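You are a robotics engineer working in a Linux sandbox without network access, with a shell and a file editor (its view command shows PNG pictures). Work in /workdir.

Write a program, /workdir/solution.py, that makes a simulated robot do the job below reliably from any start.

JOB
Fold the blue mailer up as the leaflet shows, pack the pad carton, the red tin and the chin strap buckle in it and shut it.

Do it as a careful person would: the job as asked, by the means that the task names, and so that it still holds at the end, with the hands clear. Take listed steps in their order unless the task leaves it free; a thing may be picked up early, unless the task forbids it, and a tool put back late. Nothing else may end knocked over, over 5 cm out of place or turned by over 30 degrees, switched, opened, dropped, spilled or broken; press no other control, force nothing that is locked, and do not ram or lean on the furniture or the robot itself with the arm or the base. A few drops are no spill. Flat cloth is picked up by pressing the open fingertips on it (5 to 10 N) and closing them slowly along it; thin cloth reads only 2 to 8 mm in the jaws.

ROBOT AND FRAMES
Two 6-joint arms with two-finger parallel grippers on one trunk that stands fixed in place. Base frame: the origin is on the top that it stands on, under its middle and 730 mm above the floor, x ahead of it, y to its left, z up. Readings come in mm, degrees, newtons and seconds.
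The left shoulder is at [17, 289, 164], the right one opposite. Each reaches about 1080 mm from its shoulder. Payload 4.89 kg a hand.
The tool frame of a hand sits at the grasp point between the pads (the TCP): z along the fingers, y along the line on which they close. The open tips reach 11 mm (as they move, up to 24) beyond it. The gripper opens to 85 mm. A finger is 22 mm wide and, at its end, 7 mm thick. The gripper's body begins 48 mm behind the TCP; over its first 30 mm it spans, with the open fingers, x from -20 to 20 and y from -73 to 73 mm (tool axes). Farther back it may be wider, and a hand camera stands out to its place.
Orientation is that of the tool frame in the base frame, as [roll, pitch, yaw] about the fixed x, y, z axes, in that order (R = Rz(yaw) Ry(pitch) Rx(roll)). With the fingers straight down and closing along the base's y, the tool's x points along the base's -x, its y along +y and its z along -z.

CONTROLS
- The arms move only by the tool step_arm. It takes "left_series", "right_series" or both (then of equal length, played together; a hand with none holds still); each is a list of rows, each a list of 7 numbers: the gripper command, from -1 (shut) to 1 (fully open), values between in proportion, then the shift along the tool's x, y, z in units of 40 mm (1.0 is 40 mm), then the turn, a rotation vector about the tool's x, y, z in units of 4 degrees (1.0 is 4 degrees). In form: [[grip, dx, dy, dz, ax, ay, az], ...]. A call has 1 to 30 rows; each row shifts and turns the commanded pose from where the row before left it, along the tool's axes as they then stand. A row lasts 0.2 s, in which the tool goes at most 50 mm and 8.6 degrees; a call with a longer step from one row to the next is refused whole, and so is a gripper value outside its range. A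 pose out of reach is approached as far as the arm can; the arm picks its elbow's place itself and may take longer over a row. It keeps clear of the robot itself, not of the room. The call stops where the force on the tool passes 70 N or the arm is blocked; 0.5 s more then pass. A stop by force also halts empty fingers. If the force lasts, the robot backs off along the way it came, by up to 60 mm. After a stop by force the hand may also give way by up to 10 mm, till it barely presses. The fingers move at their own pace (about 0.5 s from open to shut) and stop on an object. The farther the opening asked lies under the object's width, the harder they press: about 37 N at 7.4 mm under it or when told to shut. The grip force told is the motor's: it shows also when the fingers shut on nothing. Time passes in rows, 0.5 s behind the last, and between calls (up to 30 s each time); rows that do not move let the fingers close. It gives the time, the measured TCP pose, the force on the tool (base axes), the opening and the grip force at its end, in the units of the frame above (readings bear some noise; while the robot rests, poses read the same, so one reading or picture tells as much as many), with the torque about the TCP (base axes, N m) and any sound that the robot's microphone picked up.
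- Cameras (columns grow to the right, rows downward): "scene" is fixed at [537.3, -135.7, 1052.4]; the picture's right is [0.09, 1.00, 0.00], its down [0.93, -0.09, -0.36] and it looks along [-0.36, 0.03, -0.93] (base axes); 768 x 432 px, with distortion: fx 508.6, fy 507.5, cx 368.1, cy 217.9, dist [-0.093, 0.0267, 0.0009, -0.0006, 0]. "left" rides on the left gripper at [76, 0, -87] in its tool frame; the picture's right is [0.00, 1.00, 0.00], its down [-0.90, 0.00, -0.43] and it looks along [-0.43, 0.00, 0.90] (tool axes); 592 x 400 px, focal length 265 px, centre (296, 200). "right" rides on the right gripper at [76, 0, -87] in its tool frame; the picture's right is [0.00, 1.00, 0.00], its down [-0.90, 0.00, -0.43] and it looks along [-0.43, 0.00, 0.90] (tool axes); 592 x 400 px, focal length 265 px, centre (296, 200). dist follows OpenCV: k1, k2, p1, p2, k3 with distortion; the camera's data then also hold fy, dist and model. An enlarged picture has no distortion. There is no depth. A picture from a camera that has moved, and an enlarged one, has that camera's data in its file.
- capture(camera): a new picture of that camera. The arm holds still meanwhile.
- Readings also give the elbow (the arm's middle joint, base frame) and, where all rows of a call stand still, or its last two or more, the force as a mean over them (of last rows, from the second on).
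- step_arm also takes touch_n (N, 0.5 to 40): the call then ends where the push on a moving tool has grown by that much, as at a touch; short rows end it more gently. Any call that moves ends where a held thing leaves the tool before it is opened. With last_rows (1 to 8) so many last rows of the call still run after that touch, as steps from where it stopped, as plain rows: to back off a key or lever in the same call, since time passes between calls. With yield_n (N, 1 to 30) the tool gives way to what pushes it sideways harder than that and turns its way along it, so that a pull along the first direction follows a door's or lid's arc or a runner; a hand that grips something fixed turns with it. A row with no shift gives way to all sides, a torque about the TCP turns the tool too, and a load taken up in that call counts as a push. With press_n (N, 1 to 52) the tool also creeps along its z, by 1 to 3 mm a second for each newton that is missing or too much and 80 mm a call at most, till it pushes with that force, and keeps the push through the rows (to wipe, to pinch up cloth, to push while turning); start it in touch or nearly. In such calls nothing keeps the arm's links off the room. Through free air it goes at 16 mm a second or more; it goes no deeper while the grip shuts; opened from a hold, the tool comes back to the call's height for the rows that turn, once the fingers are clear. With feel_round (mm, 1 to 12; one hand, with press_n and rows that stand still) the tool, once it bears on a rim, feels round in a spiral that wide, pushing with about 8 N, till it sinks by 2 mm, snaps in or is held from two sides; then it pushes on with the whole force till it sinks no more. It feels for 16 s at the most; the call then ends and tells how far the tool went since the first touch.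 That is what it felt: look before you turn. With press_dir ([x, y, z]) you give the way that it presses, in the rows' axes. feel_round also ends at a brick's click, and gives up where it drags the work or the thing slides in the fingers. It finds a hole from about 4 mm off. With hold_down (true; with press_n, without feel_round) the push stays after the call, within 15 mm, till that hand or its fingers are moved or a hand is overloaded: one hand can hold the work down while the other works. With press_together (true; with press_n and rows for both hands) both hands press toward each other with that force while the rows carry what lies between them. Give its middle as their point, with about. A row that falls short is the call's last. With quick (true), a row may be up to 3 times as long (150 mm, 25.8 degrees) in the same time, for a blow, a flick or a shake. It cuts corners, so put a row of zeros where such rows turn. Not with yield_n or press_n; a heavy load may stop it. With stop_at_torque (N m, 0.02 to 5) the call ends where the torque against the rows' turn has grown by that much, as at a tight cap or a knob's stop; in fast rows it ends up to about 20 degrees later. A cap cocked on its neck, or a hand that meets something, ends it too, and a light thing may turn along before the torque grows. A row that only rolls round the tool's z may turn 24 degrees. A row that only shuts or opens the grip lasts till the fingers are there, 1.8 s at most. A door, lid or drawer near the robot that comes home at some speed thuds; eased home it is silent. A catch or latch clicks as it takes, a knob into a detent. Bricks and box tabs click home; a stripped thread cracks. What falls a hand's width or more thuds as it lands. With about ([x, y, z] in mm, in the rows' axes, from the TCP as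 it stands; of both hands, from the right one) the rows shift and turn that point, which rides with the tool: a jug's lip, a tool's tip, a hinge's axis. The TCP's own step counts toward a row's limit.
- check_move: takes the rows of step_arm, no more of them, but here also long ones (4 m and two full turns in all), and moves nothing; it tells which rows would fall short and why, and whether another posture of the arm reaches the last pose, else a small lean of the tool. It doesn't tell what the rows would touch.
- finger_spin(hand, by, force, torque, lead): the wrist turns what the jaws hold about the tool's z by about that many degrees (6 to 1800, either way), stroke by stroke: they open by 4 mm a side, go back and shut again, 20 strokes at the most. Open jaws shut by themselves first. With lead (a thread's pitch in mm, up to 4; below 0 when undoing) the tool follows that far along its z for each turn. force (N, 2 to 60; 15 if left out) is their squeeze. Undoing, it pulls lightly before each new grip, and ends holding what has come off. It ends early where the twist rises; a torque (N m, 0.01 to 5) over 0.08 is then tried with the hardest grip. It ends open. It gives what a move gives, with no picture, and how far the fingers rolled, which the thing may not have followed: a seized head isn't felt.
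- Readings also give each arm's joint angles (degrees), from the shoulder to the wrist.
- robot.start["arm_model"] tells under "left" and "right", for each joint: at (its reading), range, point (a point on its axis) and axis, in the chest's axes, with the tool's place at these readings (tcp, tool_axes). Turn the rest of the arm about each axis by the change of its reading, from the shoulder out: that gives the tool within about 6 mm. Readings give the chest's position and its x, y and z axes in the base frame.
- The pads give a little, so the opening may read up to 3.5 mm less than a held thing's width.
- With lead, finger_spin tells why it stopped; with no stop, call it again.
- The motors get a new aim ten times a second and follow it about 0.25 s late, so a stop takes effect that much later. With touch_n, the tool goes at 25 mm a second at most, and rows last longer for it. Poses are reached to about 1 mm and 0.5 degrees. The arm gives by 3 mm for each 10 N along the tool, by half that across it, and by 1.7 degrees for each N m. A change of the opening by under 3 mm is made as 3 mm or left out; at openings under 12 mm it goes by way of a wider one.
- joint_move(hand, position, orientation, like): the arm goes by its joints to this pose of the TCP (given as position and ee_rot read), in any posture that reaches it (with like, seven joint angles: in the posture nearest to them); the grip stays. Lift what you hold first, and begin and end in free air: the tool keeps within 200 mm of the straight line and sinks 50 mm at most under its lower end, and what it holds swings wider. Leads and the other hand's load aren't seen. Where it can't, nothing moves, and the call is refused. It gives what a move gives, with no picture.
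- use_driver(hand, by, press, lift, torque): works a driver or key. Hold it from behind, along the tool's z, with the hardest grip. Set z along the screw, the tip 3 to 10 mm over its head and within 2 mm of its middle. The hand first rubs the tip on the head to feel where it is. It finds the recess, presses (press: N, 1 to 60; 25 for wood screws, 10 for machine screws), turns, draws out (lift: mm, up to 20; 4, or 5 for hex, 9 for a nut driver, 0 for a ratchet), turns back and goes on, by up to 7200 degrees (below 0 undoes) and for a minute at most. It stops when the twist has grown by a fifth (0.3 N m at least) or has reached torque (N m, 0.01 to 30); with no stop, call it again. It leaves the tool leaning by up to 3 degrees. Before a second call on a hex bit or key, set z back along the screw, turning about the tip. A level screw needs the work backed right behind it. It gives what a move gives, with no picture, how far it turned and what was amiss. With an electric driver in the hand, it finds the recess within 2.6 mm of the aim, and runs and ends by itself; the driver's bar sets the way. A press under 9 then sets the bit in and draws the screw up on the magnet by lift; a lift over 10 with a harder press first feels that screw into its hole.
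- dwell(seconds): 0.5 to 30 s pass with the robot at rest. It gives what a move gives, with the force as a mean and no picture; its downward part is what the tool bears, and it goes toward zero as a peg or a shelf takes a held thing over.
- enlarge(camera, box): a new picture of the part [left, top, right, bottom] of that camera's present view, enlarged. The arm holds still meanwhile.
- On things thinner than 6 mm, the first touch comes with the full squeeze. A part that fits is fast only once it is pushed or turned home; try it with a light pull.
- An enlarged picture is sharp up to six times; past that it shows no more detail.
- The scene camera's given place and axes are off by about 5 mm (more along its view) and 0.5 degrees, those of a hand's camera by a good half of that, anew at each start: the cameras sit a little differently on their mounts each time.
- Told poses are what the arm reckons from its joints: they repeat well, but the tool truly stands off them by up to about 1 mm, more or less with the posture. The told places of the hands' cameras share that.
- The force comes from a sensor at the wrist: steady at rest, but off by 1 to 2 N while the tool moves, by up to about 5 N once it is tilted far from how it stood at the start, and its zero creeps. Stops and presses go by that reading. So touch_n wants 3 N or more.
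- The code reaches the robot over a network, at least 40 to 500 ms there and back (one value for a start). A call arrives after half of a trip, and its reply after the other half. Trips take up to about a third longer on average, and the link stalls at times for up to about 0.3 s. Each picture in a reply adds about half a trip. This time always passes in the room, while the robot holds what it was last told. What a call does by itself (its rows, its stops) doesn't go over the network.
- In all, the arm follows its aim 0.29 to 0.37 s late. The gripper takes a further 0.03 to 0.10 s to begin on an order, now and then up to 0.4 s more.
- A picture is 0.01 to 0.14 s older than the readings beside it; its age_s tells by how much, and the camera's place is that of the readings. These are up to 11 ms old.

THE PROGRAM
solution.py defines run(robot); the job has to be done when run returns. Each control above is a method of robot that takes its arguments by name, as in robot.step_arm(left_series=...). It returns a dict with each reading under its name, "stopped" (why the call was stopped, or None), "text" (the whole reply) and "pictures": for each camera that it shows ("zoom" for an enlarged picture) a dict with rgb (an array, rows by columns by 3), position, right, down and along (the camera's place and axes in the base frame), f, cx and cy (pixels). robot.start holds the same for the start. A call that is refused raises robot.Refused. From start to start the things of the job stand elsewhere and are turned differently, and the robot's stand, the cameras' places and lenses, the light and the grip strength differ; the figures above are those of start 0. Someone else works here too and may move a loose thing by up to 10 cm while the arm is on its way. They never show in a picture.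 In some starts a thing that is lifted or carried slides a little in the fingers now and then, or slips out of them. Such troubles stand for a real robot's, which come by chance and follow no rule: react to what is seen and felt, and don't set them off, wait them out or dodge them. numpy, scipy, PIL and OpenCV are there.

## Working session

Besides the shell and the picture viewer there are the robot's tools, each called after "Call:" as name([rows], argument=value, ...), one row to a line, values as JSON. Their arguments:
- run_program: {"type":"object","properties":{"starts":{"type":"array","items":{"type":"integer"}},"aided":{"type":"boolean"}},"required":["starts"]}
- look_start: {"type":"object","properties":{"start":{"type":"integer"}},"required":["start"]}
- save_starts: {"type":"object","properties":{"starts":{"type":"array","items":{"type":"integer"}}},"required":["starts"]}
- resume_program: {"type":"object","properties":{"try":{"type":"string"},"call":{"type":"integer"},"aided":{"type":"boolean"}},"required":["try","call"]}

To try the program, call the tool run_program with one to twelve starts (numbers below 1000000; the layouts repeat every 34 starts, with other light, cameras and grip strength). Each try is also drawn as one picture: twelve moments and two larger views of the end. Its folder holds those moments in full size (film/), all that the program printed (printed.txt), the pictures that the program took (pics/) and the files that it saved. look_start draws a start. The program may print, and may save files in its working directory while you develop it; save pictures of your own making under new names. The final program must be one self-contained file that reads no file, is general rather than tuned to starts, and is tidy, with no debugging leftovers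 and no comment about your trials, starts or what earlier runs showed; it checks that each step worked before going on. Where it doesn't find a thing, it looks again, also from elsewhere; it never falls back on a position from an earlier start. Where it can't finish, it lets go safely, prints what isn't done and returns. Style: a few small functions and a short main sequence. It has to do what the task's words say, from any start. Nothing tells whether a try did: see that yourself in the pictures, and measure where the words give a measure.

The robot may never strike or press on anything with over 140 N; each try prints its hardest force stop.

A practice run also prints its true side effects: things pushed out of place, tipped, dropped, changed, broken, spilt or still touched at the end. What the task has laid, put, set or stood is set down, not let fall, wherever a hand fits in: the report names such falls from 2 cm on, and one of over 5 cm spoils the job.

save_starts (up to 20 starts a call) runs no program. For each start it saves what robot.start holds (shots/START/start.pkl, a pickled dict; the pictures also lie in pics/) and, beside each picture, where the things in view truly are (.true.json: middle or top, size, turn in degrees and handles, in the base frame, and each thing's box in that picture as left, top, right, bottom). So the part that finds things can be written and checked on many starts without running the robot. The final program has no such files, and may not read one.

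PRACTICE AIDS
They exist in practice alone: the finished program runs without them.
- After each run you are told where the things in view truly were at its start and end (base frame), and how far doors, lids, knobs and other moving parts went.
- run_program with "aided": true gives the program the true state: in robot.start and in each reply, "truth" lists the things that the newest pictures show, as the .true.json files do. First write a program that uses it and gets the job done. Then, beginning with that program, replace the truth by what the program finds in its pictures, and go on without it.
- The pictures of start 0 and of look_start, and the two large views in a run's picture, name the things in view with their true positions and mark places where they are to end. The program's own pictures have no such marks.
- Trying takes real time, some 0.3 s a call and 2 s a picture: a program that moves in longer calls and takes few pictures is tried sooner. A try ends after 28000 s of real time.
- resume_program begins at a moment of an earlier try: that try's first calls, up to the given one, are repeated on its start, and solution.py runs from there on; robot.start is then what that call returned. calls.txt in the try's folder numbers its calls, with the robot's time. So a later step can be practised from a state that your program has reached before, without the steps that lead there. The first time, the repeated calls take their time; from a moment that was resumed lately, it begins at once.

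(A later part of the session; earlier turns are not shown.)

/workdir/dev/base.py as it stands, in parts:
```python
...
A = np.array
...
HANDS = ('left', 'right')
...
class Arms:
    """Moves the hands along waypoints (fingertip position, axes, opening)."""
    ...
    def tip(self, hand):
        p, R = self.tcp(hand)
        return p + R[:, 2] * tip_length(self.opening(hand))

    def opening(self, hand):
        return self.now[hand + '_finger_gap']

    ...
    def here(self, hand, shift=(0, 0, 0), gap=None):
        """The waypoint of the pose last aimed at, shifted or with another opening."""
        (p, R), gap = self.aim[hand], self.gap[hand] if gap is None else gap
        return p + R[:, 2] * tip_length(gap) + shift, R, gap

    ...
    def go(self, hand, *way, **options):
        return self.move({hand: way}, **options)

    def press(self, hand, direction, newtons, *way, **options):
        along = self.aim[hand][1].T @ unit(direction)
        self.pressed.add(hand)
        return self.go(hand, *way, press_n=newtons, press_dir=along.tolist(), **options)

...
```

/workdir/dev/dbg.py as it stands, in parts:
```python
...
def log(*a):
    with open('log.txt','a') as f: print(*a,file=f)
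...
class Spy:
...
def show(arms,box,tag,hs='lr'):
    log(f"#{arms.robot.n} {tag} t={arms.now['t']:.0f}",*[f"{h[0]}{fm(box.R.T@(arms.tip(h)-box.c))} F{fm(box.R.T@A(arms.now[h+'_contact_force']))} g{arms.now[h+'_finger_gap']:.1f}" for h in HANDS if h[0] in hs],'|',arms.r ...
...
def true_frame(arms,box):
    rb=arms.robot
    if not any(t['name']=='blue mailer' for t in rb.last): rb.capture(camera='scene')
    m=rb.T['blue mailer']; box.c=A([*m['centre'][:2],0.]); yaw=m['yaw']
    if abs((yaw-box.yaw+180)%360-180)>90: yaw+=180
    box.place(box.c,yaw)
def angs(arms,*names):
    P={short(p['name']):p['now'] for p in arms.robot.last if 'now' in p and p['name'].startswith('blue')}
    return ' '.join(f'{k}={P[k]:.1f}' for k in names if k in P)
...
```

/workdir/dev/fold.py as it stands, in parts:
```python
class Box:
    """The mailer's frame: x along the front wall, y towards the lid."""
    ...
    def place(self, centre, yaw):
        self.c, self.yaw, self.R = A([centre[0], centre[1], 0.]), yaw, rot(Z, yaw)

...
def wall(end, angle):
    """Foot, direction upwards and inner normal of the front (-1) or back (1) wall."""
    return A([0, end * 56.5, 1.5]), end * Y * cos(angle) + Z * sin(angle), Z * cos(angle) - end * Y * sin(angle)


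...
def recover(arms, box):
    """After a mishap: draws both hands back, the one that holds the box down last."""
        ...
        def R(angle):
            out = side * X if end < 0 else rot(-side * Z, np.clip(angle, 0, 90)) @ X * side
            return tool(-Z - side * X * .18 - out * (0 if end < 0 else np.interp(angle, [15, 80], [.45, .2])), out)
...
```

```bash
cd /workdir; cat dev/fold.py
```

```text
class Box:
    """The mailer's frame: x along the front wall, y towards the lid."""

    def __init__(self):
        self.angles, self.edge = {}, None
        self.place((0, 0), 0)

    def place(self, centre, yaw):
        self.c, self.yaw, self.R = A([centre[0], centre[1], 0.]), yaw, rot(Z, yaw)

    def at(self, tip, R, gap=0):
        return self.c + self.R @ A(tip, float), self.R @ R, gap

    def stand(self, lid=False):
        """The folding place, where the flat lid overhangs the table, or the place for work on the lid."""
        return A([self.edge - 90, -50] if lid else [self.edge - 77, -60])

    def hand(self, side):
        return HANDS[int(side * self.R[1, 0] < 0)]

    def side(self, hand):
        return 1 if hand == self.hand(1) else -1


def wall(end, angle):
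    """Foot, direction upwards and inner normal of the front (-1) or back (1) wall."""
    return A([0, end * 56.5, 1.5]), end * Y * cos(angle) + Z * sin(angle), Z * cos(angle) - end * Y * sin(angle)


def against(point, push, R):
    """The place of shut fingertips that push on a point of a panel."""
    return point - push * (np.abs(push @ R[:, :2]) @ [11, 7.5]), R


def above(point, height):
    return A([point[0][0], point[0][1], height]), *point[1:]


def drawn_back(point, mm):
    return point[0] - point[1][:, 2] * mm, *point[1:]


def leave(arms, hand, *shifts):
    """Takes a pressing hand off its work, into free air."""
    arms.go(hand, *[arms.here(hand, shift) for shift in shifts], mm=20)
    arms.sync(hand)
    arms.pressed.discard(hand)


def let_go(arms, hand, gap=25):
    """Opens the fingers and draws back: by the way that the hand came, if it has taken the front wall."""
    arms.sync(hand)
    arms.pressed.discard(hand)
    arms.laden.discard(hand)
    shifts = [[0, 0, 0]] * 3 + arms.gripping.pop(hand, [[0, 0, -70]])
    arms.go(hand, *[arms.here(hand, arms.aim[hand][1] @ shift, gap) for shift in shifts], mm=20)


def release(arms, hand):
    if hand in arms.gripping:
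        let_go(arms, hand)
    if hand in arms.pressed:
        leave(arms, hand, 30 * Z)


def risen(arms, hand):
    """The waypoint straight above a hand, clear of the lid, with the hand upright."""
    tip, R, gap = above(arms.here(hand), HIGH)
    return tip, join(split(hand, tip, R) * Z), gap


def rise(arms, hand):
    release(arms, hand)
    if arms.here(hand)[0][2] < HIGH - 5:
        arms.go(hand, risen(arms, hand))


def stand_off(arms, hand):
    place = A([460, 300, HIGH] if hand == 'left' else [430, -320, HIGH])
    if np.linalg.norm(arms.here(hand)[0] - place) > 5:
        rise(arms, hand)
        arms.go(hand, (place, DOWN, 0))


def withdraw(arms, box, hand):
    """Sets down what a hand carries, lets go and rises: sideways from under the lid, by the gate where it is tight."""
    arms.sync(hand)
    if hand in arms.laden and arms.squeezing(hand):
        arms.go(hand, above(arms.here(hand), 3), mm=5, touch_n=5)
    tip, R, _ = arms.here(hand)
    if R[2, 2] > 0 and tip[2] < 80:
        arms.go(hand, arms.here(hand, box.R @ X * (260 - (tip - box.c) @ box.R @ X)))
    elif tip[2] < HIGH - 5:
        let_go(arms, hand, min(arms.opening(hand) + 15, 85))
        if box.edge and elbow_room(hand, risen(arms, hand), box.edge) < 0:
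            go_home(arms, box, hand, pose_of(arms.here(hand)))
    rise(arms, hand)


def recover(arms, box):
    """After a mishap: draws both hands back, the one that holds the box down last."""
    for hand in sorted(HANDS, key=lambda hand: hand in arms.pressed):
        for _ in range(3):
            try:
                withdraw(arms, box, hand)
                break
            except Failed as error:
                print(f'Drawing the {hand} hand back: {error}')


def attempt(arms, action, box, *arguments):
    """Gives what an action gives, or None, with the hands drawn back, if it is interrupted."""
    try:
        return action(arms, box, *arguments)
    except Failed as error:
        print(f'Interrupted: {error}')
        recover(arms, box)


def persist(arms, action, *arguments):
    """Gives what an action gives, at the second go if the first is interrupted."""
    result = attempt(arms, lambda *given: [action(*given)], *arguments)
    return result[0] if result else action(arms, *arguments)


def travel(arms, hand, goal, height):
    """Up, across and down to 15 mm short of the goal, the rest slowly."""
    release(arms, hand)
    here = arms.here(hand)
    arms.go(hand, above(here, max(height, here[0][2])), above(goal, max(height, goal[0][2])), above(goal, goal[0][2] + 15))
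    arms.sync(hand)
    arms.go(hand, goal, mm=6)


def hold(arms, hand, point, newtons, height=None):
    """Keeps the box down with shut fingertips on a point."""
    travel(arms, hand, point, height or max(100, arms.here(hand)[0][2]))
    arms.press(hand, -Z, newtons, *[arms.here(hand)] * 5, hold_down=True)


def front_grip(box, side, slant):
    """The place and axes of a grip on the front wall, slanting to one side but keeping off a folded wing."""
    foot, up, _ = wall(-1, np.clip(box.angles['front'], 86, 89))
    aside = 12 if ('wing', side) in box.angles else 28
    return foot + side * aside * X + (34 if slant else 30) * up, tool(-up - side * X * slant, side * X)


def take_front(arms, box, side, slant=.45):
    hand, (tip, R) = box.hand(side), front_grip(box, side, slant)
    shifts = A([[0, -30, 48], [0, -5, 42], [0, 0, 0]] if ('wing', side) in box.angles else [-55 * R[:, 2], [0, 0, 0]])
    travel(arms, hand, box.at(tip + shifts[0], R, 38), max(100, arms.here(hand)[0][2]))
    arms.go(hand, *[box.at(tip + shift, R, 38) for shift in shifts[1:]], mm=20)
    arms.gripping[hand] = list(shifts[::-1] @ R)
    arms.go(hand, *[box.at(tip, R)] * 3)
    show(arms,box,'gripped',hand[0])
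    if not 1.2 < arms.opening(hand) < 6:
        raise Failed('the front wall is not in the fingers')


def turn_box(arms, box, hand, place, yaw, slant=.45):
    """Takes the box by its front wall, slides it to a place and turns it there."""
    side, way = box.side(hand), []
    take_front(arms, box, side, slant)
    for angle in np.linspace(box.yaw, yaw, 2 + int(abs(yaw - box.yaw) / 15)):
        box.place(place, angle)
        way.append(box.at(*front_grip(box, side, slant)))
    arms.go(hand, *way, mm=22, deg=5.5)


def settle(arms, box):
    """Brings the box to the folding place unless it stands there."""
    for _ in range(4):
        if np.linalg.norm(box.c[:2] - box.stand() - [4, 0]) < 12 and abs(box.yaw + 72) < 6:
            return
        stand_off(arms, 'left')
        turn_box(arms, box, 'right', box.stand(), -72, 0)
        look(arms, box, 'right')
    raise Failed('the mailer is not at the folding place')


def pry(arms, box, hand, u):
    """Lifts the flat front wall by a fingertip pushed against its cut edge."""
    travel(arms, hand, box.at([u, -138, 3.5], tool(-Z, Y)), 100)
    arms.go(hand, arms.here(hand, -7 * Z), mm=.7, touch_n=4)
    arms.go(hand, arms.here(hand, .4 * Z), arms.here(hand, box.R @ [0, 4, .4]), mm=4)
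    arms.press(hand, box.R @ Y, 14, *[arms.here(hand)] * 7)
    up = lambda angle: box.R @ wall(-1, angle)[1]
    for a in range(0, 75, 15):
        arms.press(hand, -up(a + 5), 14, *[arms.here(hand, 62.5 * (up(b) - up(a))) for b in range(a + 3, a + 16, 3)])
    show(arms,box,'pry',hand[0])
    if arms.tip(hand)[2] < 25:
        raise Failed('the front wall has slipped off the finger')
    box.angles = {'front': 45}
    leave(arms, hand, box.R @ [0, -20, 8], box.R @ [0, -55, -5])


def sweep(box, hinge, flat, up, reach, R):
    """The fingertips' waypoint on a panel's outer face, by its angle and a distance from it."""
    def at(angle, off=0):
        out, push = flat * cos(angle) + up * sin(angle), up * cos(angle) - flat * sin(angle)
        return box.at(*against(hinge + reach * out - (1.5 + off) * push, push, R(angle)))
    return at


def overfold(arms, hand, at, first, top, last, seconds=5):
    """Folds a panel well past its place, so that it springs back to it."""
    arms.go(hand, *[at(a) for a in np.linspace(first, top, int((top - first) / 8))], mm=15)
    arms.wait(seconds)
    arms.go(hand, *[at(a) for a in np.linspace(top, last, int((top - last) / 10))], mm=15)


def raise_front(arms, box, side):
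    hand = box.hand(side)
    def pin(u, v, tilt):
        points = [box.at([-side * u, v, 8], lean(ahead * Y - side * X, tilt, -side * X)) for ahead in (.35, -.2, -.8)]
        return roomiest(other(hand), box, points, 15)
    stand_off(arms, hand)
    hold(arms, other(hand), pin(35, 15, 18), 48, 150)
    look(arms, box, hand)
    if 'front' not in box.angles:
        pry(arms, box, hand, side * 27)
    hold(arms, other(hand), pin(65, 38, 15), 35, 30)
    R = tool(-wall(-1, 55)[1], Y)
    arms.go(hand, *[box.at([side * 40, -135, z], R) for z in (arms.here(hand)[0][2], 20)])
    overfold(arms, hand, sweep(box, A([side * 40, -56.5, 1.5]), -Y, Z, 48, lambda angle: R), 40, 155, 65)
    arms.go(hand, box.at([side * 40, -115, 60], R))


def raise_back(arms, box, side):
    """Reaches under the lid where it overhangs the table and swings the back wall up."""
    settle(arms, box)
    hand = box.hand(side)
    def at(angle, u, off=0):
        foot, up, inward = wall(1, angle)
        R = tool(-wall(1, min(angle - 47, 50))[1] - .55 * X, X)
        return box.at(*against(foot + u * X + np.interp(angle, [0, 50], [62, 45]) * up - (1.5 + off) * inward, inward, R))
    on_floor, on_flap = box.at([-50, -22, 8], lean(-X, 15, -X)), box.at([-190, 0, 8], lean(1.5 * Y - X, 20, -X))
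    travel(arms, hand, box.at([220, 120, 130], tool(-Z, X)), HIGH)
    hold(arms, other(hand), on_flap if 'back' in box.angles else on_floor, 35)
    arms.go(hand, box.at([260, 170, -20], tool(-wall(1, -10)[1] - .55 * X, X)), at(0, 200, 45), at(0, 40, 45), at(0, 40, 15))
    arms.go(hand, *[at(a, 40 - a / 2.5) for a in range(0, 91, 15)], mm=10)
    box.angles = {**box.angles, 'back': 55}
    arms.wait(2)
    arms.go(hand, *[at(a, 5) for a in (70, 50, 30)], at(30, -40), mm=12); state(arms,box,hand,'B')
    hold(arms, other(hand), on_flap, 45)
    overfold(arms, hand, lambda a: at(a, -40), 45, 162, 65, 16)
    arms.go(hand, at(65, -40, 40), at(90, 220, 70))


def fold_ears(arms, box, side):
    settle(arms, box)
    hand = box.hand(side)
    stand_off(arms, hand)
    hold(arms, other(hand), box.at([-side * 45, -8, 8], lean(-side * X, 15, -side * X)), 46)
    look(arms, box, hand)
    for end, room in ((-1, 26), (1, 22)):
        foot, up, inward = wall(end, 85)
        def R(angle):
            out = side * X if end < 0 else rot(-side * Z, np.clip(angle, 0, 90)) @ X * side
            return tool(-Z - side * X * .18 - out * (0 if end < 0 else np.interp(angle, [15, 80], [.45, .2])), out)
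        at = sweep(box, foot + side * 90 * X + 36 * up, side * X, inward, 38, R)
        travel(arms, hand, drawn_back(at(-15, room), 60), 100)
        arms.go(hand, at(-15, room))
        overfold(arms, hand, at, -15, 152, 70)
        arms.go(hand, drawn_back(at(70), 60))


def tilt_side(arms, box, side):
    """Tips the box over by its front wall, so that the table creases an outer side wall."""
    hand, hinge, (point, R) = box.hand(-side), A([side * 93.3, 0, 1.5]), front_grip(box, -side, .45)
    def at(angle):
        turn = rot(Y, side * angle)
        return box.at(hinge + turn @ (point - hinge) + [-side * angle, 0, min(angle / 3, 3)], turn @ R)
    arms.go(hand, *[at(a) for a in np.linspace(5, 62, 12)], mm=15, deg=5)
    arms.wait(3)
    arms.go(hand, *[at(a) for a in (55, 45, 35, 25, 15)], mm=15, deg=5)
    arms.go(hand, *[at(a) for a in (9, 5, 2, 0)], mm=15, deg=5, touch_n=20); show(arms,box,'tilted back',hand[0])
    box.angles = {**box.angles, ('outer', side): 29}


def nudge_back(arms, box, side):
    """Pushes the back wall upright by a wing, so that the side wall passes its ear."""
    hand = box.hand(side)
    at = sweep(box, A([side * 128, 56.5, 1.5]), Y, Z, 128, lambda angle: tool(-Z, side * X))
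    travel(arms, hand, at(90, 69), 230)
    arms.go(hand, at(90), at(90), mm=12); state(arms,box,hand,'B','lid','rW')
    arms.go(hand, at(90, 30), above(at(90, 30), 230))


def raise_side(arms, box, side):
    """Stands the side flap up and creases it along the top of the wall."""
    hand = box.hand(side)
    def at(u, z, tilt=14):
        R = lean(side * X, tilt, -side * X)
        return box.at(A([side * u, 0, z]) - R[:, 0] * 11, R)
    travel(arms, hand, at(228, 35, 8), 130)
    arms.go(hand, *[at(*p) for p in ((203, 45), (182, 77), (155, 98), (123, 111), (96, 112), (97, 82), (78, 79), (62, 75), (55, 69))], mm=12)
    arms.go(hand, at(100, 100, 8), at(180, 100, 0))


def roll_side(arms, box, side):
    """Rolls the inner wall over the ears with one finger while the other backs the outer wall."""
    hand = box.hand(side)
    def at(u, z, tilt=0, gap=45):
        R = lean(side * X, tilt, -Y)
        return box.at(A([side * u, 0, z]) - R[:, 1] * np.sign(R[0, 1]) * side * gap / 2, R, gap)
    arms.go(hand, at(230, 80))
    arms.go(hand, at(192, 72, 12), at(150, 58, 22), at(125, 55, 22), at(97, 55, 22), mm=12)
    arms.go(hand, at(96, 52), at(96, 28), mm=4, deg=3)
    arms.go(hand, *[at(95.5, z, 0, gap) for z, gap in ((28, 35), (19, 30), (12, 25), (14, 17), (16, 10)) for _ in range(2)])
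    for z in (16, 20, 24):
        arms.go(hand, at(95.5, z, 0, 0)); show(arms,box,'pinched',hand[0])
        if arms.opening(hand) < 12:
            break
    arms.press(hand, -Z, 42, *[arms.here(hand)] * 8); show(arms,box,'rolled',hand[0])
    let_go(arms, hand)
    arms.go(hand, above(arms.here(hand), 90))


def press_ridge(arms, box, side, v, newtons):
    hand, at = box.hand(side), lambda z: box.at([side * 89, v, z], tool(-Z, -Y))
    arms.go(hand, at(90), at(90))
    arms.go(hand, at(72), mm=6)
    arms.press(hand, -Z, newtons, *[arms.here(hand)] * 10); show(arms,box,'ridge',hand[0])
    leave(arms, hand, 30 * Z)


def fold_side(arms, box, side):
    """Rolls a side wall in and presses on it till both of its tabs have clicked."""
    settle(arms, box)
    hand, clicks, flat = box.hand(side), arms.clicks, ('outer', side) not in box.angles
    stand_off(arms, hand)
    take_front(arms, box, -side)
    if flat:
        tilt_side(arms, box, side)
    arms.press(other(hand), -Z, 15, *[arms.here(other(hand))] * 5, hold_down=True)
    view = look(arms, box, hand)
    log('  outer seen',box.seen['outer',side],stands(box, view, ('outer', side)))
    if flat and not (box.seen['outer', side] > 22 and stands(box, view, ('outer', side))):
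        del box.angles['outer', side]
        raise Failed('the side wall has not creased')
    if box.angles['back'] < 85:
        nudge_back(arms, box, side)
        look(arms, box, hand)
    raise_side(arms, box, side)
    box.angles = {**box.angles, **parts(ROLL, side, 48)}
    roll_side(arms, box, side)
    for v, newtons in ((0, 18), (-22, 28), (15, 28)):
        press_ridge(arms, box, side, v, newtons)
        if arms.clicks >= clicks + 2:
            break
```

```bash
cd /workdir; cat dev/base.py
```

```text
import copy
import re

import numpy as np
import cv2
from scipy.optimize import least_squares, minimize
from scipy.spatial.distance import cdist
from scipy.spatial.transform import Rotation

A = np.array
X, Y, Z = np.eye(3)
HANDS = ('left', 'right')
HIGH = 250
DOWN = np.diag([-1., 1., -1.])
SIGN = {'left': 1, 'right': -1}
SHOULDER = {hand: A([60., 420 * sign, 164]) for hand, sign in SIGN.items()}


class Failed(Exception):
    """A step did not work."""


def unit(v):
    return A(v, float) / np.linalg.norm(v)


def rot(axis, deg):
    return Rotation.from_rotvec(unit(axis) * np.radians(deg)).as_matrix()


def cos(deg):
    return np.cos(np.radians(deg))


def sin(deg):
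    return np.sin(np.radians(deg))


def tool(z, x):
    """Tool axes with the fingers along z and the camera towards x."""
    z = unit(z)
    x = unit(x - z * np.dot(x, z))
    return np.column_stack([x, np.cross(z, x), z])


def lean(towards, deg, camera):
    """Fingers down, camera as given, then the hand tilted to one side."""
    return rot(np.cross(Z, towards), deg) @ tool(-Z, camera)


def tip_length(gap):
    """How far the fingertips reach beyond the TCP at this opening."""
    return np.sqrt(57.5 ** 2 - (gap / 2 - 5.7) ** 2) - 33


def other(hand):
    return HANDS[hand == 'left']


def bearing(hand, tip, R):
    """The direction of the arm's plane, in degrees."""
    x, y, _ = tip - 260 * R[:, 2] - SHOULDER[hand]
    return np.degrees(np.arctan2(y, x) + SIGN[hand] * np.arcsin(min(134 / np.hypot(x, y), 1)))


def wrap(angle, middle=0):
    return (angle - middle + 180) % 360 - 180 + middle


def split(hand, tip, R):
    """Tilt vector and spin of the tool, the spin within the wrist's range."""
    axis = np.cross(-Z, R[:, 2])
    tilt = axis / max(np.linalg.norm(axis), 1e-9) * np.arccos(np.clip(-R[2, 2], -1, 1))
    x = Rotation.from_rotvec(-tilt).apply(R[:, 0])
    spin = wrap(np.degrees(np.arctan2(-x[1], -x[0])), bearing(hand, tip, R))
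    return A([tilt[0], tilt[1], np.radians(spin)])


def join(angles):
    return (Rotation.from_rotvec([*angles[:2], 0]) * Rotation.from_rotvec([0, 0, angles[2]])).as_matrix() @ DOWN


def falls_short(reply):
    """Whether a reply tells of a pose that was missed by more than a little."""
    misses = A(re.findall(r'short by ([\d.]+) mm and ([\d.]+) deg', reply), float)
    return 'out of reach' in reply and not (len(misses) and (misses <= [8, 3]).all())


class Arms:
    """Moves the hands along waypoints (fingertip position, axes, opening)."""

    def __init__(self, robot):
        self.robot = robot
        self.now = robot.start
        self.gap = {h: min(self.opening(h), 85) for h in HANDS}
        self.aim = {h: self.tcp(h) for h in HANDS}
        self.pressed, self.laden, self.gripping, self.clicks = set(), set(), {}, 0
        self.mount = {h: np.zeros(6) for h in HANDS}

    def tcp(self, hand):
        R = Rotation.from_euler('xyz', self.now[hand + '_ee_rot'], degrees=True).as_matrix()
        return A(self.now[hand + '_position'], float), R

    def tip(self, hand):
        p, R = self.tcp(hand)
        return p + R[:, 2] * tip_length(self.opening(hand))

    def opening(self, hand):
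        return self.now[hand + '_finger_gap']

    def squeezing(self, hand):
        return self.now[hand + '_finger_force'] > 4

    def here(self, hand, shift=(0, 0, 0), gap=None):
        """The waypoint of the pose last aimed at, shifted or with another opening."""
        (p, R), gap = self.aim[hand], self.gap[hand] if gap is None else gap
        return p + R[:, 2] * tip_length(gap) + shift, R, gap

    def path(self, hand, way, mm, deg):
        """The waypoints cut into steps, as TCP poses with their openings."""
        p, R = self.aim[hand]
        steps = []
        for tip, R1, gap in way:
            tip0 = p + R[:, 2] * tip_length(gap)
            a0, a1 = split(hand, tip0, R), split(hand, tip, R1)
            turn = np.degrees(np.linalg.norm(a1 - a0))
            n = int(max(np.linalg.norm(tip - tip0) / mm, turn / deg) - 1e-3) + 1
            for t in np.arange(1, n + 1) / n:
                R = join(a0 + (a1 - a0) * t)
                p = tip0 + (tip - tip0) * t - R[:, 2] * tip_length(gap)
                steps.append((p, R, gap))
        return steps

    def rows(self, hand, steps):
        rows = []
        for q, Q, gap in steps:
            p, R = self.aim[hand]
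            turn = Rotation.from_matrix(R.T @ Q).as_rotvec(degrees=True)
            rows.append([float(v) for v in (gap / 42.5 - 1, *R.T @ (q - p) / 40, *turn / 4)])
            self.aim[hand], self.gap[hand] = (q, Q), gap
        return rows

    def sync(self, *hands):
        self.aim.update({h: self.tcp(h) for h in hands})

    def move(self, ways, mm=42, deg=7.5, **options):
        """Plays the ways of one or both hands; a stop that was not asked for fails."""
        paths = {h: self.path(h, way, mm, deg) for h, way in ways.items()}
        n = max(map(len, paths.values()))
        for i in range(0, n, 30):
            series = {h + '_series': self.rows(h, (path + path[-1:] * n)[i:min(i + 30, n)]) for h, path in paths.items()}
            self.now = self.robot.step_arm(**series, **options)
            self.clicks += str(self.now.get('heard')).count('click')
            stopped = self.now['stopped'] or (falls_short(self.now['text']) and 'a pose is out of reach')
            if stopped or 'press_n' in options:
                self.sync(*ways)
            if stopped and 'left the tool' in stopped and ('press_n' in options or not self.gripping.keys() & ways):
                row = i + int(re.search(r'row (\d+)', stopped).group(1)) - 1
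                rest = {h: [(p + R[:, 2] * tip_length(gap), R, gap) for p, R, gap in path[row:] or path[-1:]]
                        for h, path in paths.items()}
                return self.move(rest, mm, deg, **options)
            if stopped and 'as was asked' in stopped:
                return True
            if stopped:
                raise Failed(stopped)
        return False

    def go(self, hand, *way, **options):
        return self.move({hand: way}, **options)

    def press(self, hand, direction, newtons, *way, **options):
        along = self.aim[hand][1].T @ unit(direction)
        self.pressed.add(hand)
        return self.go(hand, *way, press_n=newtons, press_dir=along.tolist(), **options)

    def wait(self, seconds):
        self.now = self.robot.dwell(seconds=seconds)
```

View /workdir/runs/079_start424/film.png

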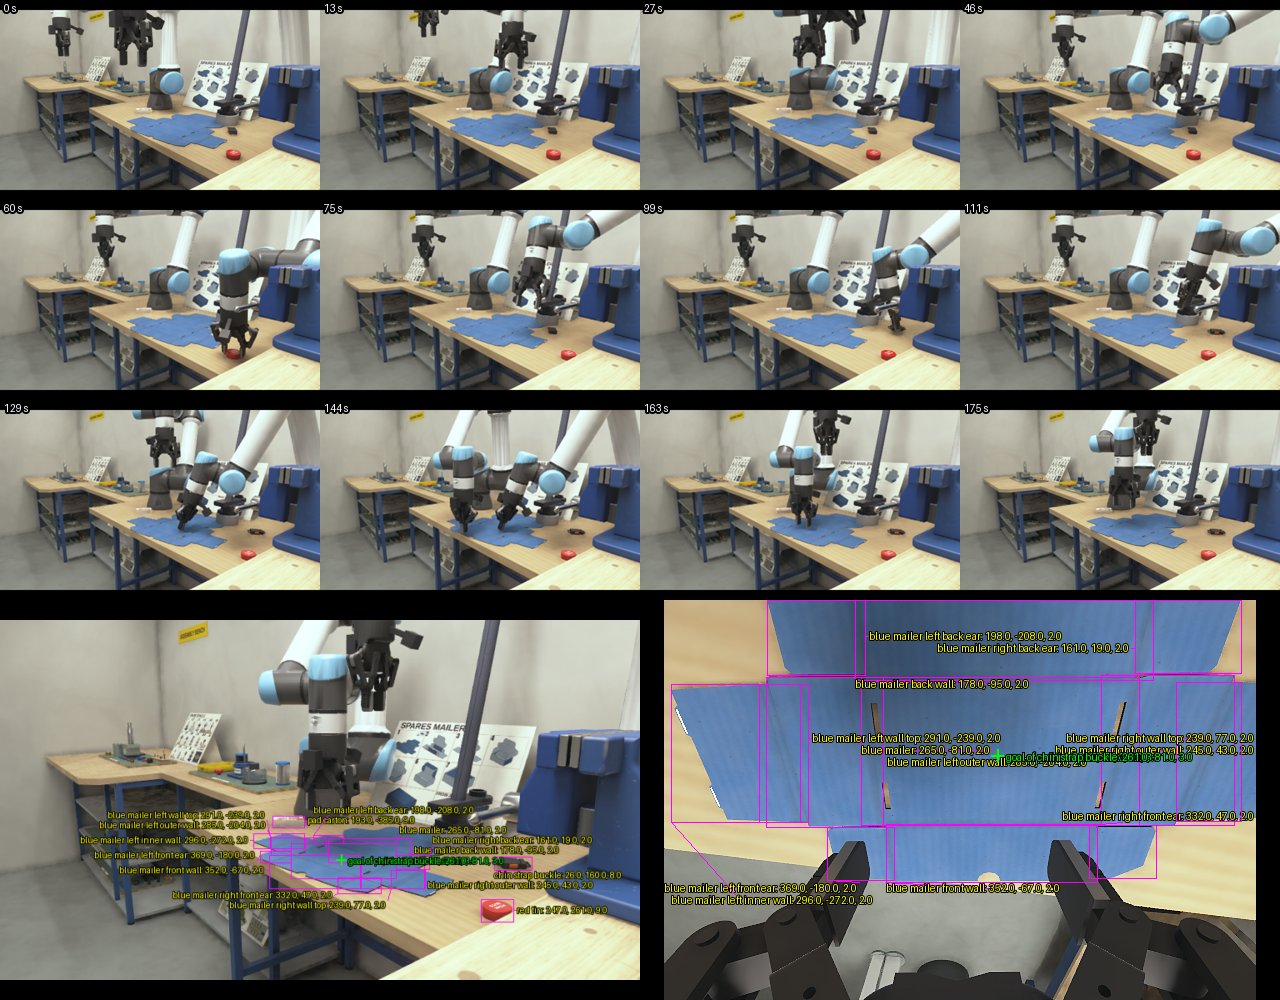

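```bash
cd /workdir; cat dev/main.py; cat dev/dbg.py; cat dev/b.sh dev/b2.sh dev/p.sh dev/q.sh; cat dev/e15.py; cat dev/e21.py; head -25 runs/079_start424/calls.txt
```

```text
def find_things(arms, box, items):
    for again in range(3):
        views = survey(arms, again)
        find_blank(box, views)
        agrees = fit(box, views, list(arms.mount.values()))
        log('survey',agrees.mean(),len(agrees),box.c,box.yaw,*arms.mount.values())
        if agrees.sum() > max(.45 * len(agrees), 100):
            box.place(box.c, wrap(box.yaw, 90))
            box.edge = find_edge(views)
            return [search(arms, box, item, views) for item in items]
        for mount in arms.mount.values():
            mount[:] = 0
    raise Failed('the mailer is nowhere to be seen')


def fold(arms, box, action, side, angles):
    """Makes a fold, again if need be, till pictures show the creases at these angles."""
    for _ in range(4):
        attempt(arms, action, box, side)
        if persist(arms, folded, box, box.hand(side), angles):
            return
    raise Failed('the fold does not show')


def run(robot):
    robot=Spy(robot)
    arms, box = Arms(robot), Box()
    items = [Item('pad carton', 80, 48, (80, 48, 17), 'white', 'orange', (22, 0, 49), squeeze=5),
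             Item('red tin', 44, 44, (44, 44, 17), 'red', 'red', (-25, 25, -52)),
             Item('chin strap buckle', 67, 37, (62, 30, 13), 'black', 'orange', (-11, -8, -11))]
    steps = [('finding the things', find_things, items),
             ('clearing the way', clear_way, items),
             ('raising the front wall', fold, raise_front, -1, {'front': 84, **pair('front ear', -9)}),
             ('raising the back wall', fold, raise_back, 1, {'back': 89, **pair('back ear', -19)}),
             *[('turning ears in', fold, fold_ears, side, {'front': 76, 'back': 79, **parts(EARS, side, 84)}) for side in (1, -1)],
             ('rolling the right wall in', fold, fold_side, 1, {'front': 88, 'back': 88, **parts(EARS + ROLL, 1, 90)}),
             ('rolling the left wall in', fold, fold_side, -1, {'front': 90, 'back': 90, 'lid': -1, **parts(EARS + ROLL, -1, 90)}),
             *[(f'packing the {item.name}', pack, item, items[i + 1:]) for i, item in enumerate(items)],
             ('folding a wing', fold, fold_wing, -1, {('wing', -1): 91}),
             ('folding the tuck', fold, fold_tuck, 1, {'tuck': 67}),
             ('folding a wing', fold, fold_wing, 1, {('wing', 1): 91}),
             ('shutting the lid', fold, shut_lid, 1, {'front': 90, 'lid': 90, 'tuck': 90, **pair('wing', 90)}),
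             ('pressing the lid home', press_lid, 1)]
    for i, (name, step, *arguments) in enumerate(steps):
        try:
            log('==',name)
            step(arms, box, *arguments)
        except (Failed, robot.Refused) as error:
            recover(arms, box)
            print(f'Stopped: {error}. Not done:', ', '.join(name for name, *_ in steps[i:]))
            return
    for hand in HANDS:
        stand_off(arms, hand)
    print('The mailer is folded, packed and shut.')
    log('real',time.time()-robot.t0,arms.now['t'])

# ---------------- development helpers
import time,json
np.set_printoptions(suppress=True,precision=1,linewidth=200)
def log(*a):
    with open('log.txt','a') as f: print(*a,file=f)
def fm(v): return '['+' '.join(f'{x:.1f}' for x in v)+']'
def short(n):
    n=n[12:]
    for a,b in(('left ','l'),('right ','r'),('front ear','FE'),('back ear','BE'),('outer wall','O'),('wall top','T'),('inner wall','I'),('lid wing','W'),('front wall','F'),('back wall','B')): n=n.replace(a,b)
    return n
class Spy:
    def __init__(s,robot):
        s.r=robot; s.start=robot.start; s.Refused=robot.Refused; s.T={}; s.n=0; s.note(robot.start); s.t0=time.time()
    def note(s,r):
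        s.last=r.get('truth') or []
        for t in s.last:
            o=s.T.get(t['name'])
            if o and not t['name'].startswith('blue mailer ') and np.linalg.norm(A(o['centre'])-t['centre'])>6: log('  MOVED',s.n,t['name'],o['centre'],o.get('yaw'),'->',t['centre'],t.get('yaw'),t.get('tilt'))
            s.T[t['name']]=t
    def __getattr__(s,k):
        def f(**kw):
            r=getattr(s.r,k)(**kw); s.n+=1; s.note(r)
            if k in('capture','enlarge') and s.last:
                with open('truth.txt','a') as fh: print(json.dumps([s.n,s.last]),file=fh)
            if r.get('stopped') and 'as was asked' not in r['stopped']: log('  STOP',s.n,r['stopped'][:140])
            if r.get('heard'): log('  HEARD',s.n,r['heard'])
            for l in r['text'].split('\n'):
                if l and k!='check_move' and l.split(':')[0].strip() not in r and not l.startswith('stopped') and k not in('capture','enlarge') or 'sound' in l or 'out of reach' in l: log('  NOTE',s.n,l[:200])
            return r
        return f
    def parts(s):
        o=[];m=''
        for t in s.last:
            if t['name']=='blue mailer': m=f"M{fm(t['centre'])} {t['yaw']} tilt {t['tilt']}"
            elif t['name'].startswith('blue') and 'now' in t and abs(t['now'])>.6: o.append(f"{short(t['name'])}={t['now']:.0f}")
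        return m+' '+' '.join(sorted(o))
_print=print
def print(*a,**k):
    _print(*a,**k)
    if not k: log('PRINT',*a)
def lookinfo(arms,box,hand,moved,angles=None,before=None):
    m=[t for t in arms.robot.last if t['name']=='blue mailer']; e=''
    if m: m=m[0]; e=f"err {fm(box.c[:2]-m['centre'][:2])} {wrap(2*(box.yaw-m['yaw']))/2:.1f}"
    else: e=f'{fm(box.c[:2])} {box.yaw:.1f}'
    if angles:
        seen=copy.copy(box); seen.angles=box.seen
        e+=' '+' '.join(f"{n if isinstance(n,str) else ''.join(w[0] for w in n[0].split())}={box.seen[n]:.0f}:{support(seen,before,n):.2f}:{left_behind(seen,before,n):.2f}" for n in angles if angles[n]>0)
    log(f"#{arms.robot.n} {'CHECK' if angles else 'LOOK'} {hand[0]} t={arms.now['t']:.0f} mv {moved and round(moved,1)} {box.agrees.mean():.2f}/{len(box.agrees)} {e} |",arms.robot.parts())
def show(arms,box,tag,hs='lr'):
    log(f"#{arms.robot.n} {tag} t={arms.now['t']:.0f}",*[f"{h[0]}{fm(box.R.T@(arms.tip(h)-box.c))} F{fm(box.R.T@A(arms.now[h+'_contact_force']))} g{arms.now[h+'_finger_gap']:.1f}" for h in HANDS if h[0] in hs],'|',arms.robot.parts())
def snap(arms,box,cam='scene',P=(0,20,50),w=260):
    rb=arms.robot
    if cam=='scene':
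        if not hasattr(box,'cam'): box.cam=rb.start.get('pictures',{}).get('scene') or rb.capture(camera='scene')['pictures']['scene']
        p=box.cam; d=box.c+box.R@A(P,float)-p['position']; z=d@p['along']
        u,v=p['cx']+p['f']*(d@p['right'])/z,p['cy']+p['f']*(d@p['down'])/z
        hh=w*432/768; l=int(max(0,min(768-w,u-w/2))); t=int(max(0,min(432-hh,v-hh/2)))
        rb.enlarge(camera='scene',box=[l,t,int(l+w),int(t+hh)])
    else: rb.capture(camera=cam)
    log(f'#{rb.n} snap',rb.parts())
def true_frame(arms,box):
    rb=arms.robot
    if not any(t['name']=='blue mailer' for t in rb.last): rb.capture(camera='scene')
    m=rb.T['blue mailer']; box.c=A([*m['centre'][:2],0.]); yaw=m['yaw']
    if abs((yaw-box.yaw+180)%360-180)>90: yaw+=180
    box.place(box.c,yaw)
def angs(arms,*names):
    P={short(p['name']):p['now'] for p in arms.robot.last if 'now' in p and p['name'].startswith('blue')}
    return ' '.join(f'{k}={P[k]:.1f}' for k in names if k in P)
def resumed(robot):
    robot=Spy(robot); arms=Arms(robot); box=Box(); box.place((0,0),-72); true_frame(arms,box); box.edge=400 if box.c[0]>300 else 350
    arms.gap={h:arms.gap[h]*(arms.gap[h]>10) for h in HANDS}
    return arms,box
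def state(arms,box,hand,*names):
    log(arms.robot.n,f"t={arms.now['t']:.0f}",fm(box.R.T@(arms.tip(hand)-box.c)),'F',fm(box.R.T@A(arms.now[hand+'_contact_force'])),'g',arms.opening(hand),angs(arms,*names))
#!/bin/bash
cd /workdir/dev; cat base.py model.py see.py items.py fold.py lid.py dbg.py $1.py > /workdir/solution.py; python3 -m py_compile /workdir/solution.py
#!/bin/bash
cd /workdir/dev; cat base.py model.py see.py items.py fold.py lid.py dbg.py main.py $1.py > /workdir/solution.py; python3 -m py_compile /workdir/solution.py
#!/bin/bash
d=${2:-$(ls -dt /workdir/runs/*/ | head -1)}; cat $(find $d -name log.txt) | sed -E 's/ (l|r)[ITOW]=-?1\b//g; s/ tilt 0//; s/ g0\.0//g; s/\.0( |\])/\1/g; s/ (l|r)(BE|FE|O)=(89|90)//g; s/ (l|r)(I|T)=(8[6-9]|9[0-4])//g' | cut -c1-${1:-220}; basename $d; date
#!/bin/bash
# short report of a run: dev/q.sh 046
for r in /workdir/runs/$1*; do echo "--- $(basename $r)"; /workdir/dev/p.sh 260 $r | grep -E "${2:-PRINT|STOP|NOTE|mv None|in box at.*\[ ?-?[0-9]{1,2}\.[0-9]? +-?[0-9]{1,2}\.|real}" | sed -E 's/; the commanded pose.*//; s/\(the readings are from after the stop\)//' | cut -c1-${3:-170}; done

def fold(*a):
    raise Failed('harness end')
_move=Arms.move
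def move(self,ways,*a,**k):
    try:
        return _move(self,ways,*a,**k)
    finally:
        for h in ways: log('   mv',self.robot.n,h[0],f"t={self.now['t']:.0f}",self.tip(h),A(self.now[h+'_ee_rot']),'F',A(self.now[h+'_contact_force']),'q',A(self.now[h+'_joint angles']),'el',A(self.now[h+'_elbow']),'g',self.opening(h))
Arms.move=move

LOW=20
def run(robot):
    robot=Spy(robot); arms=Arms(robot); arms.gap={h:0 for h in HANDS}; box=Box(); box.place((0,0),-72); true_frame(arms,box); true=copy.copy(box)
    side,end,hand=1,-1,'right'
    foot, up, inward = wall(end, 85)
    R=lambda angle: tool(-Z - side * X * .18, side*X)
    mk=lambda b: sweep(b, foot + side * 90 * X + 36 * up, side * X, inward, 38, R)
    Rt=arms.tcp(hand)[1]; box.place(box.c,np.degrees(np.arctan2(Rt[1,0],Rt[0,0])))
    box.place(box.c+arms.tip(hand)-mk(box)(-15,26)[0],box.yaw)
    R=lambda angle: tool(-Z - side * X * .18 + Y*np.interp(angle,[55,110],[0,0]), side*X)
    swept=mk(box); A_=np.linspace(-15,152,20)
    at=lambda angle,off=0: drawn_back(swept(angle,off),np.interp(angle,[55,110],[-LOW,0]))
    arms.go(hand,at(-15,26))
    for k in range(0,20,2):
        try: arms.go(hand,*[at(a) for a in A_[k:k+2]],mm=15)
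        except Failed as e: log(e); break
        r=robot.capture(camera='right'); log(f'a={A_[k+1]:.0f}',fm(true.R.T@A(arms.now['right_contact_force'])),fm(true.R.T@A(arms.now['left_contact_force'])),robot.parts().split('tilt')[0],angs(arms,'F','rFE'))
1 2.4 s step_arm
2 5.8 s step_arm
3 5.9 s capture
4 9.4 s step_arm
5 9.5 s capture
6 12.8 s step_arm
7 12.9 s capture
8 16.0 s step_arm
9 16.1 s capture
10 19.6 s step_arm
11 19.6 s capture
12 23.1 s step_arm
13 23.2 s capture
14 26.5 s step_arm
15 26.6 s capture
16 29.7 s step_arm
17 29.8 s capture
18 39.2 s step_arm
19 45.7 s step_arm
20 46.9 s step_arm
21 53.6 s step_arm
22 54.8 s step_arm
23 55.0 s capture
24 56.3 s step_arm
25 58.4 s step_arm
```

```bash
cd /workdir; cat > dev/e22.py <<'EOF'

_move=Arms.move
def move(self,ways,*a,**k):
    try:
        return _move(self,ways,*a,**k)
    finally:
        for h in ways: log('   mv',self.robot.n,h[0],f"t={self.now['t']:.0f}",self.tip(h),A(self.now[h+'_ee_rot']),'F',A(self.now[h+'_contact_force']),'q',A(self.now[h+'_joint angles']),'el',A(self.now[h+'_elbow']),'g',self.opening(h), '|', self.now['text'][:300] if 'reach' in self.now['text'] else '', angs(self,'F'))
Arms.move=move
def run(robot):
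    robot=Spy(robot); arms=Arms(robot); arms.gap={h:0 for h in HANDS}; box=Box(); box.place((0,0),99); true_frame(arms,box); true=copy.copy(box)
    box.edge=400
    hand='right'; u=-27
    arms.pressed.add('left')
    log('true',true.c,true.yaw,'tip',arms.tip(hand),true.R.T@(arms.tip(hand)-true.c), arms.now['right_ee_rot'], arms.now['right_joint angles'])
    try:
        arms.go(hand, arms.here(hand, -7 * Z), mm=.7, touch_n=4)
        arms.go(hand, arms.here(hand, .4 * Z), arms.here(hand, box.R @ [0, 4, .4]), mm=4)
        arms.press(hand, box.R @ Y, 14, *[arms.here(hand)] * 7)
        up = lambda angle: box.R @ wall(-1, angle)[1]
        for a in range(0, 75, 15):
            arms.press(hand, -up(a + 5), 14, *[arms.here(hand, 62.5 * (up(b) - up(a))) for b in range(a + 3, a + 16, 3)])
    except Failed as e: log(e)
    show(arms,box,'pry','r')
    recover(arms,box)
EOF
dev/b2.sh e22
```

```text
(no output)
```

Call:
resume_program(try="079_start424", call=57, aided=true)

```text
start 424: the program ran to its end; ended at 160 s after 13 calls; force stops 0; side effects: none; picture: runs/080_start424/film.png
truly, at the start (base frame, mm): blue mailer middle [265.0, -80.0, 2.0], turned 99.0 degrees; pad carton middle [193.0, -385.0, 9.0], turned -26.0 degrees; blue mailer inside top [261.0, -81.0, 3.0], turned 99.0 degrees; red tin middle [280.0, 229.0, 9.0], turned -5.0 degrees; chin strap buckle middle [89.0, 91.0, 8.0], turned -135.0 degrees; vice screw bar middle [430.0, 378.0, 216.0], turned to -0.0 degrees (shut 0.0, open 200.0); blue mailer right front ear middle [332.0, 48.0, 2.0], turned to -0.0 degrees (shut 90.0, open 0.0); vice jaw middle [430.0, 452.0, 240.0], slid to -0.0 (shut 0.0, open 80.0); blue mailer front wall middle [352.0, -66.0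, 2.0], turned to 0.0 degrees (shut 90.0, open 0.0); blue mailer right outer wall middle [245.0, 44.0, 2.0], turned to -0.0 degrees (shut 90.0, open 0.0); blue mailer right wall top middle [240.0, 78.0, 2.0], turned to 0.0 degrees (shut 90.0, open 0.0); blue mailer right inner wall middle [234.0, 112.0, 2.0], turned to 0.0 degrees (shut 90.0, open 0.0); blue mailer left front ear middle [369.0, -179.0, 2.0], turned to -0.0 degrees (shut 90.0, open 0.0)
truly, at the end (base frame, mm): blue mailer middle [265.0, -81.0, 2.0], turned 99.0 degrees; pad carton middle [193.0, -385.0, 9.0], turned -26.0 degrees; blue mailer inside top [261.0, -81.0, 3.0], turned 99.0 degrees; red tin middle [247.0, 261.0, 9.0], turned -6.0 degrees; chin strap buckle middle [26.0, 160.0, 8.0], turned 133.0 degrees; blue mailer front wall middle [352.0, -66.0, 2.0], turned to 0.2 degrees (shut 90.0, open 0.0); blue mailer left outer wall middle [285.0, -204.0, 2.0], turned to 0.1 degrees (shut 90.0, open 0.0); blue mailer back wall middle [178.0, -95.0, 2.0], turned to 0.0 degrees (shut 90.0, open 0.0); blue mailer left front ear middle [369.0, -180.0, 2.0], turned to 0.0 degrees (shut 90.0, open 0.0); blue mailer left wall top middle [291.0, -238.0, 2.0], turned to -0.0 degrees (shut 90.0, open 0.0); blue mailer left back ear middle [198.0, -208.0, 2.0], turned to 0.0 degrees (shut 90.0, open 0.0); blue mailer right outer wall middle [245.0, 43.0, 2.0], turned to 0.0 degrees (shut 90.0, open 0.0); blue mailer right front ear middle [332.0, 47.0, 2.0], turned to 0.0 degrees (shut 90.0, open 0.0); blue mailer left inner wall middle [296.0, -272.0, 2.0], turned to -0.0 degrees (shut 90.0, open 0.0); blue mailer right back ear middle [161.0, 19.0, 2.0], turned to 0.1 degrees (shut 90.0, open 0.0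); blue mailer right wall top middle [239.0, 77.0, 2.0], turned to -0.0 degrees (shut 90.0, open 0.0)
truly, parts that move: vice screw bar turns from 0 (shut) to 200 (open) degrees: -0 at the start, -0 to -0 on the way, -0 at the end; blue mailer right front ear turns from 90 (shut) to 0 (open) degrees: -0 at the start, -0 to -0 on the way, 0 at the end; vice jaw slides from 0 (shut) to 80 (open) mm: -0 at the start, -0 to -0 on the way, -0 at the end; blue mailer front wall turns from 90 (shut) to 0 (open) degrees: 0 at the start, 0 to 0.2 on the way, 0.2 at the end; blue mailer right outer wall turns from 90 (shut) to 0 (open) degrees: -0 at the start, -0 to 0.1 on the way, 0 at the end; blue mailer right wall top turns from 90 (shut) to 0 (open) degrees: 0 at the start, 0 to 0 on the way, -0 at the end; blue mailer right inner wall turns from 90 (shut) to 0 (open) degrees: 0 at the start, 0 to 0 on the way, -0 at the end; blue mailer left front ear turns from 90 (shut) to 0 (open) degrees: -0 at the start, -0 to -0 on the way, 0 at the end
Drawing the right hand back: a pose is out of reach
Drawing the right hand back: a pose is out of reach
Drawing the right hand back: a pose is out of reach
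```

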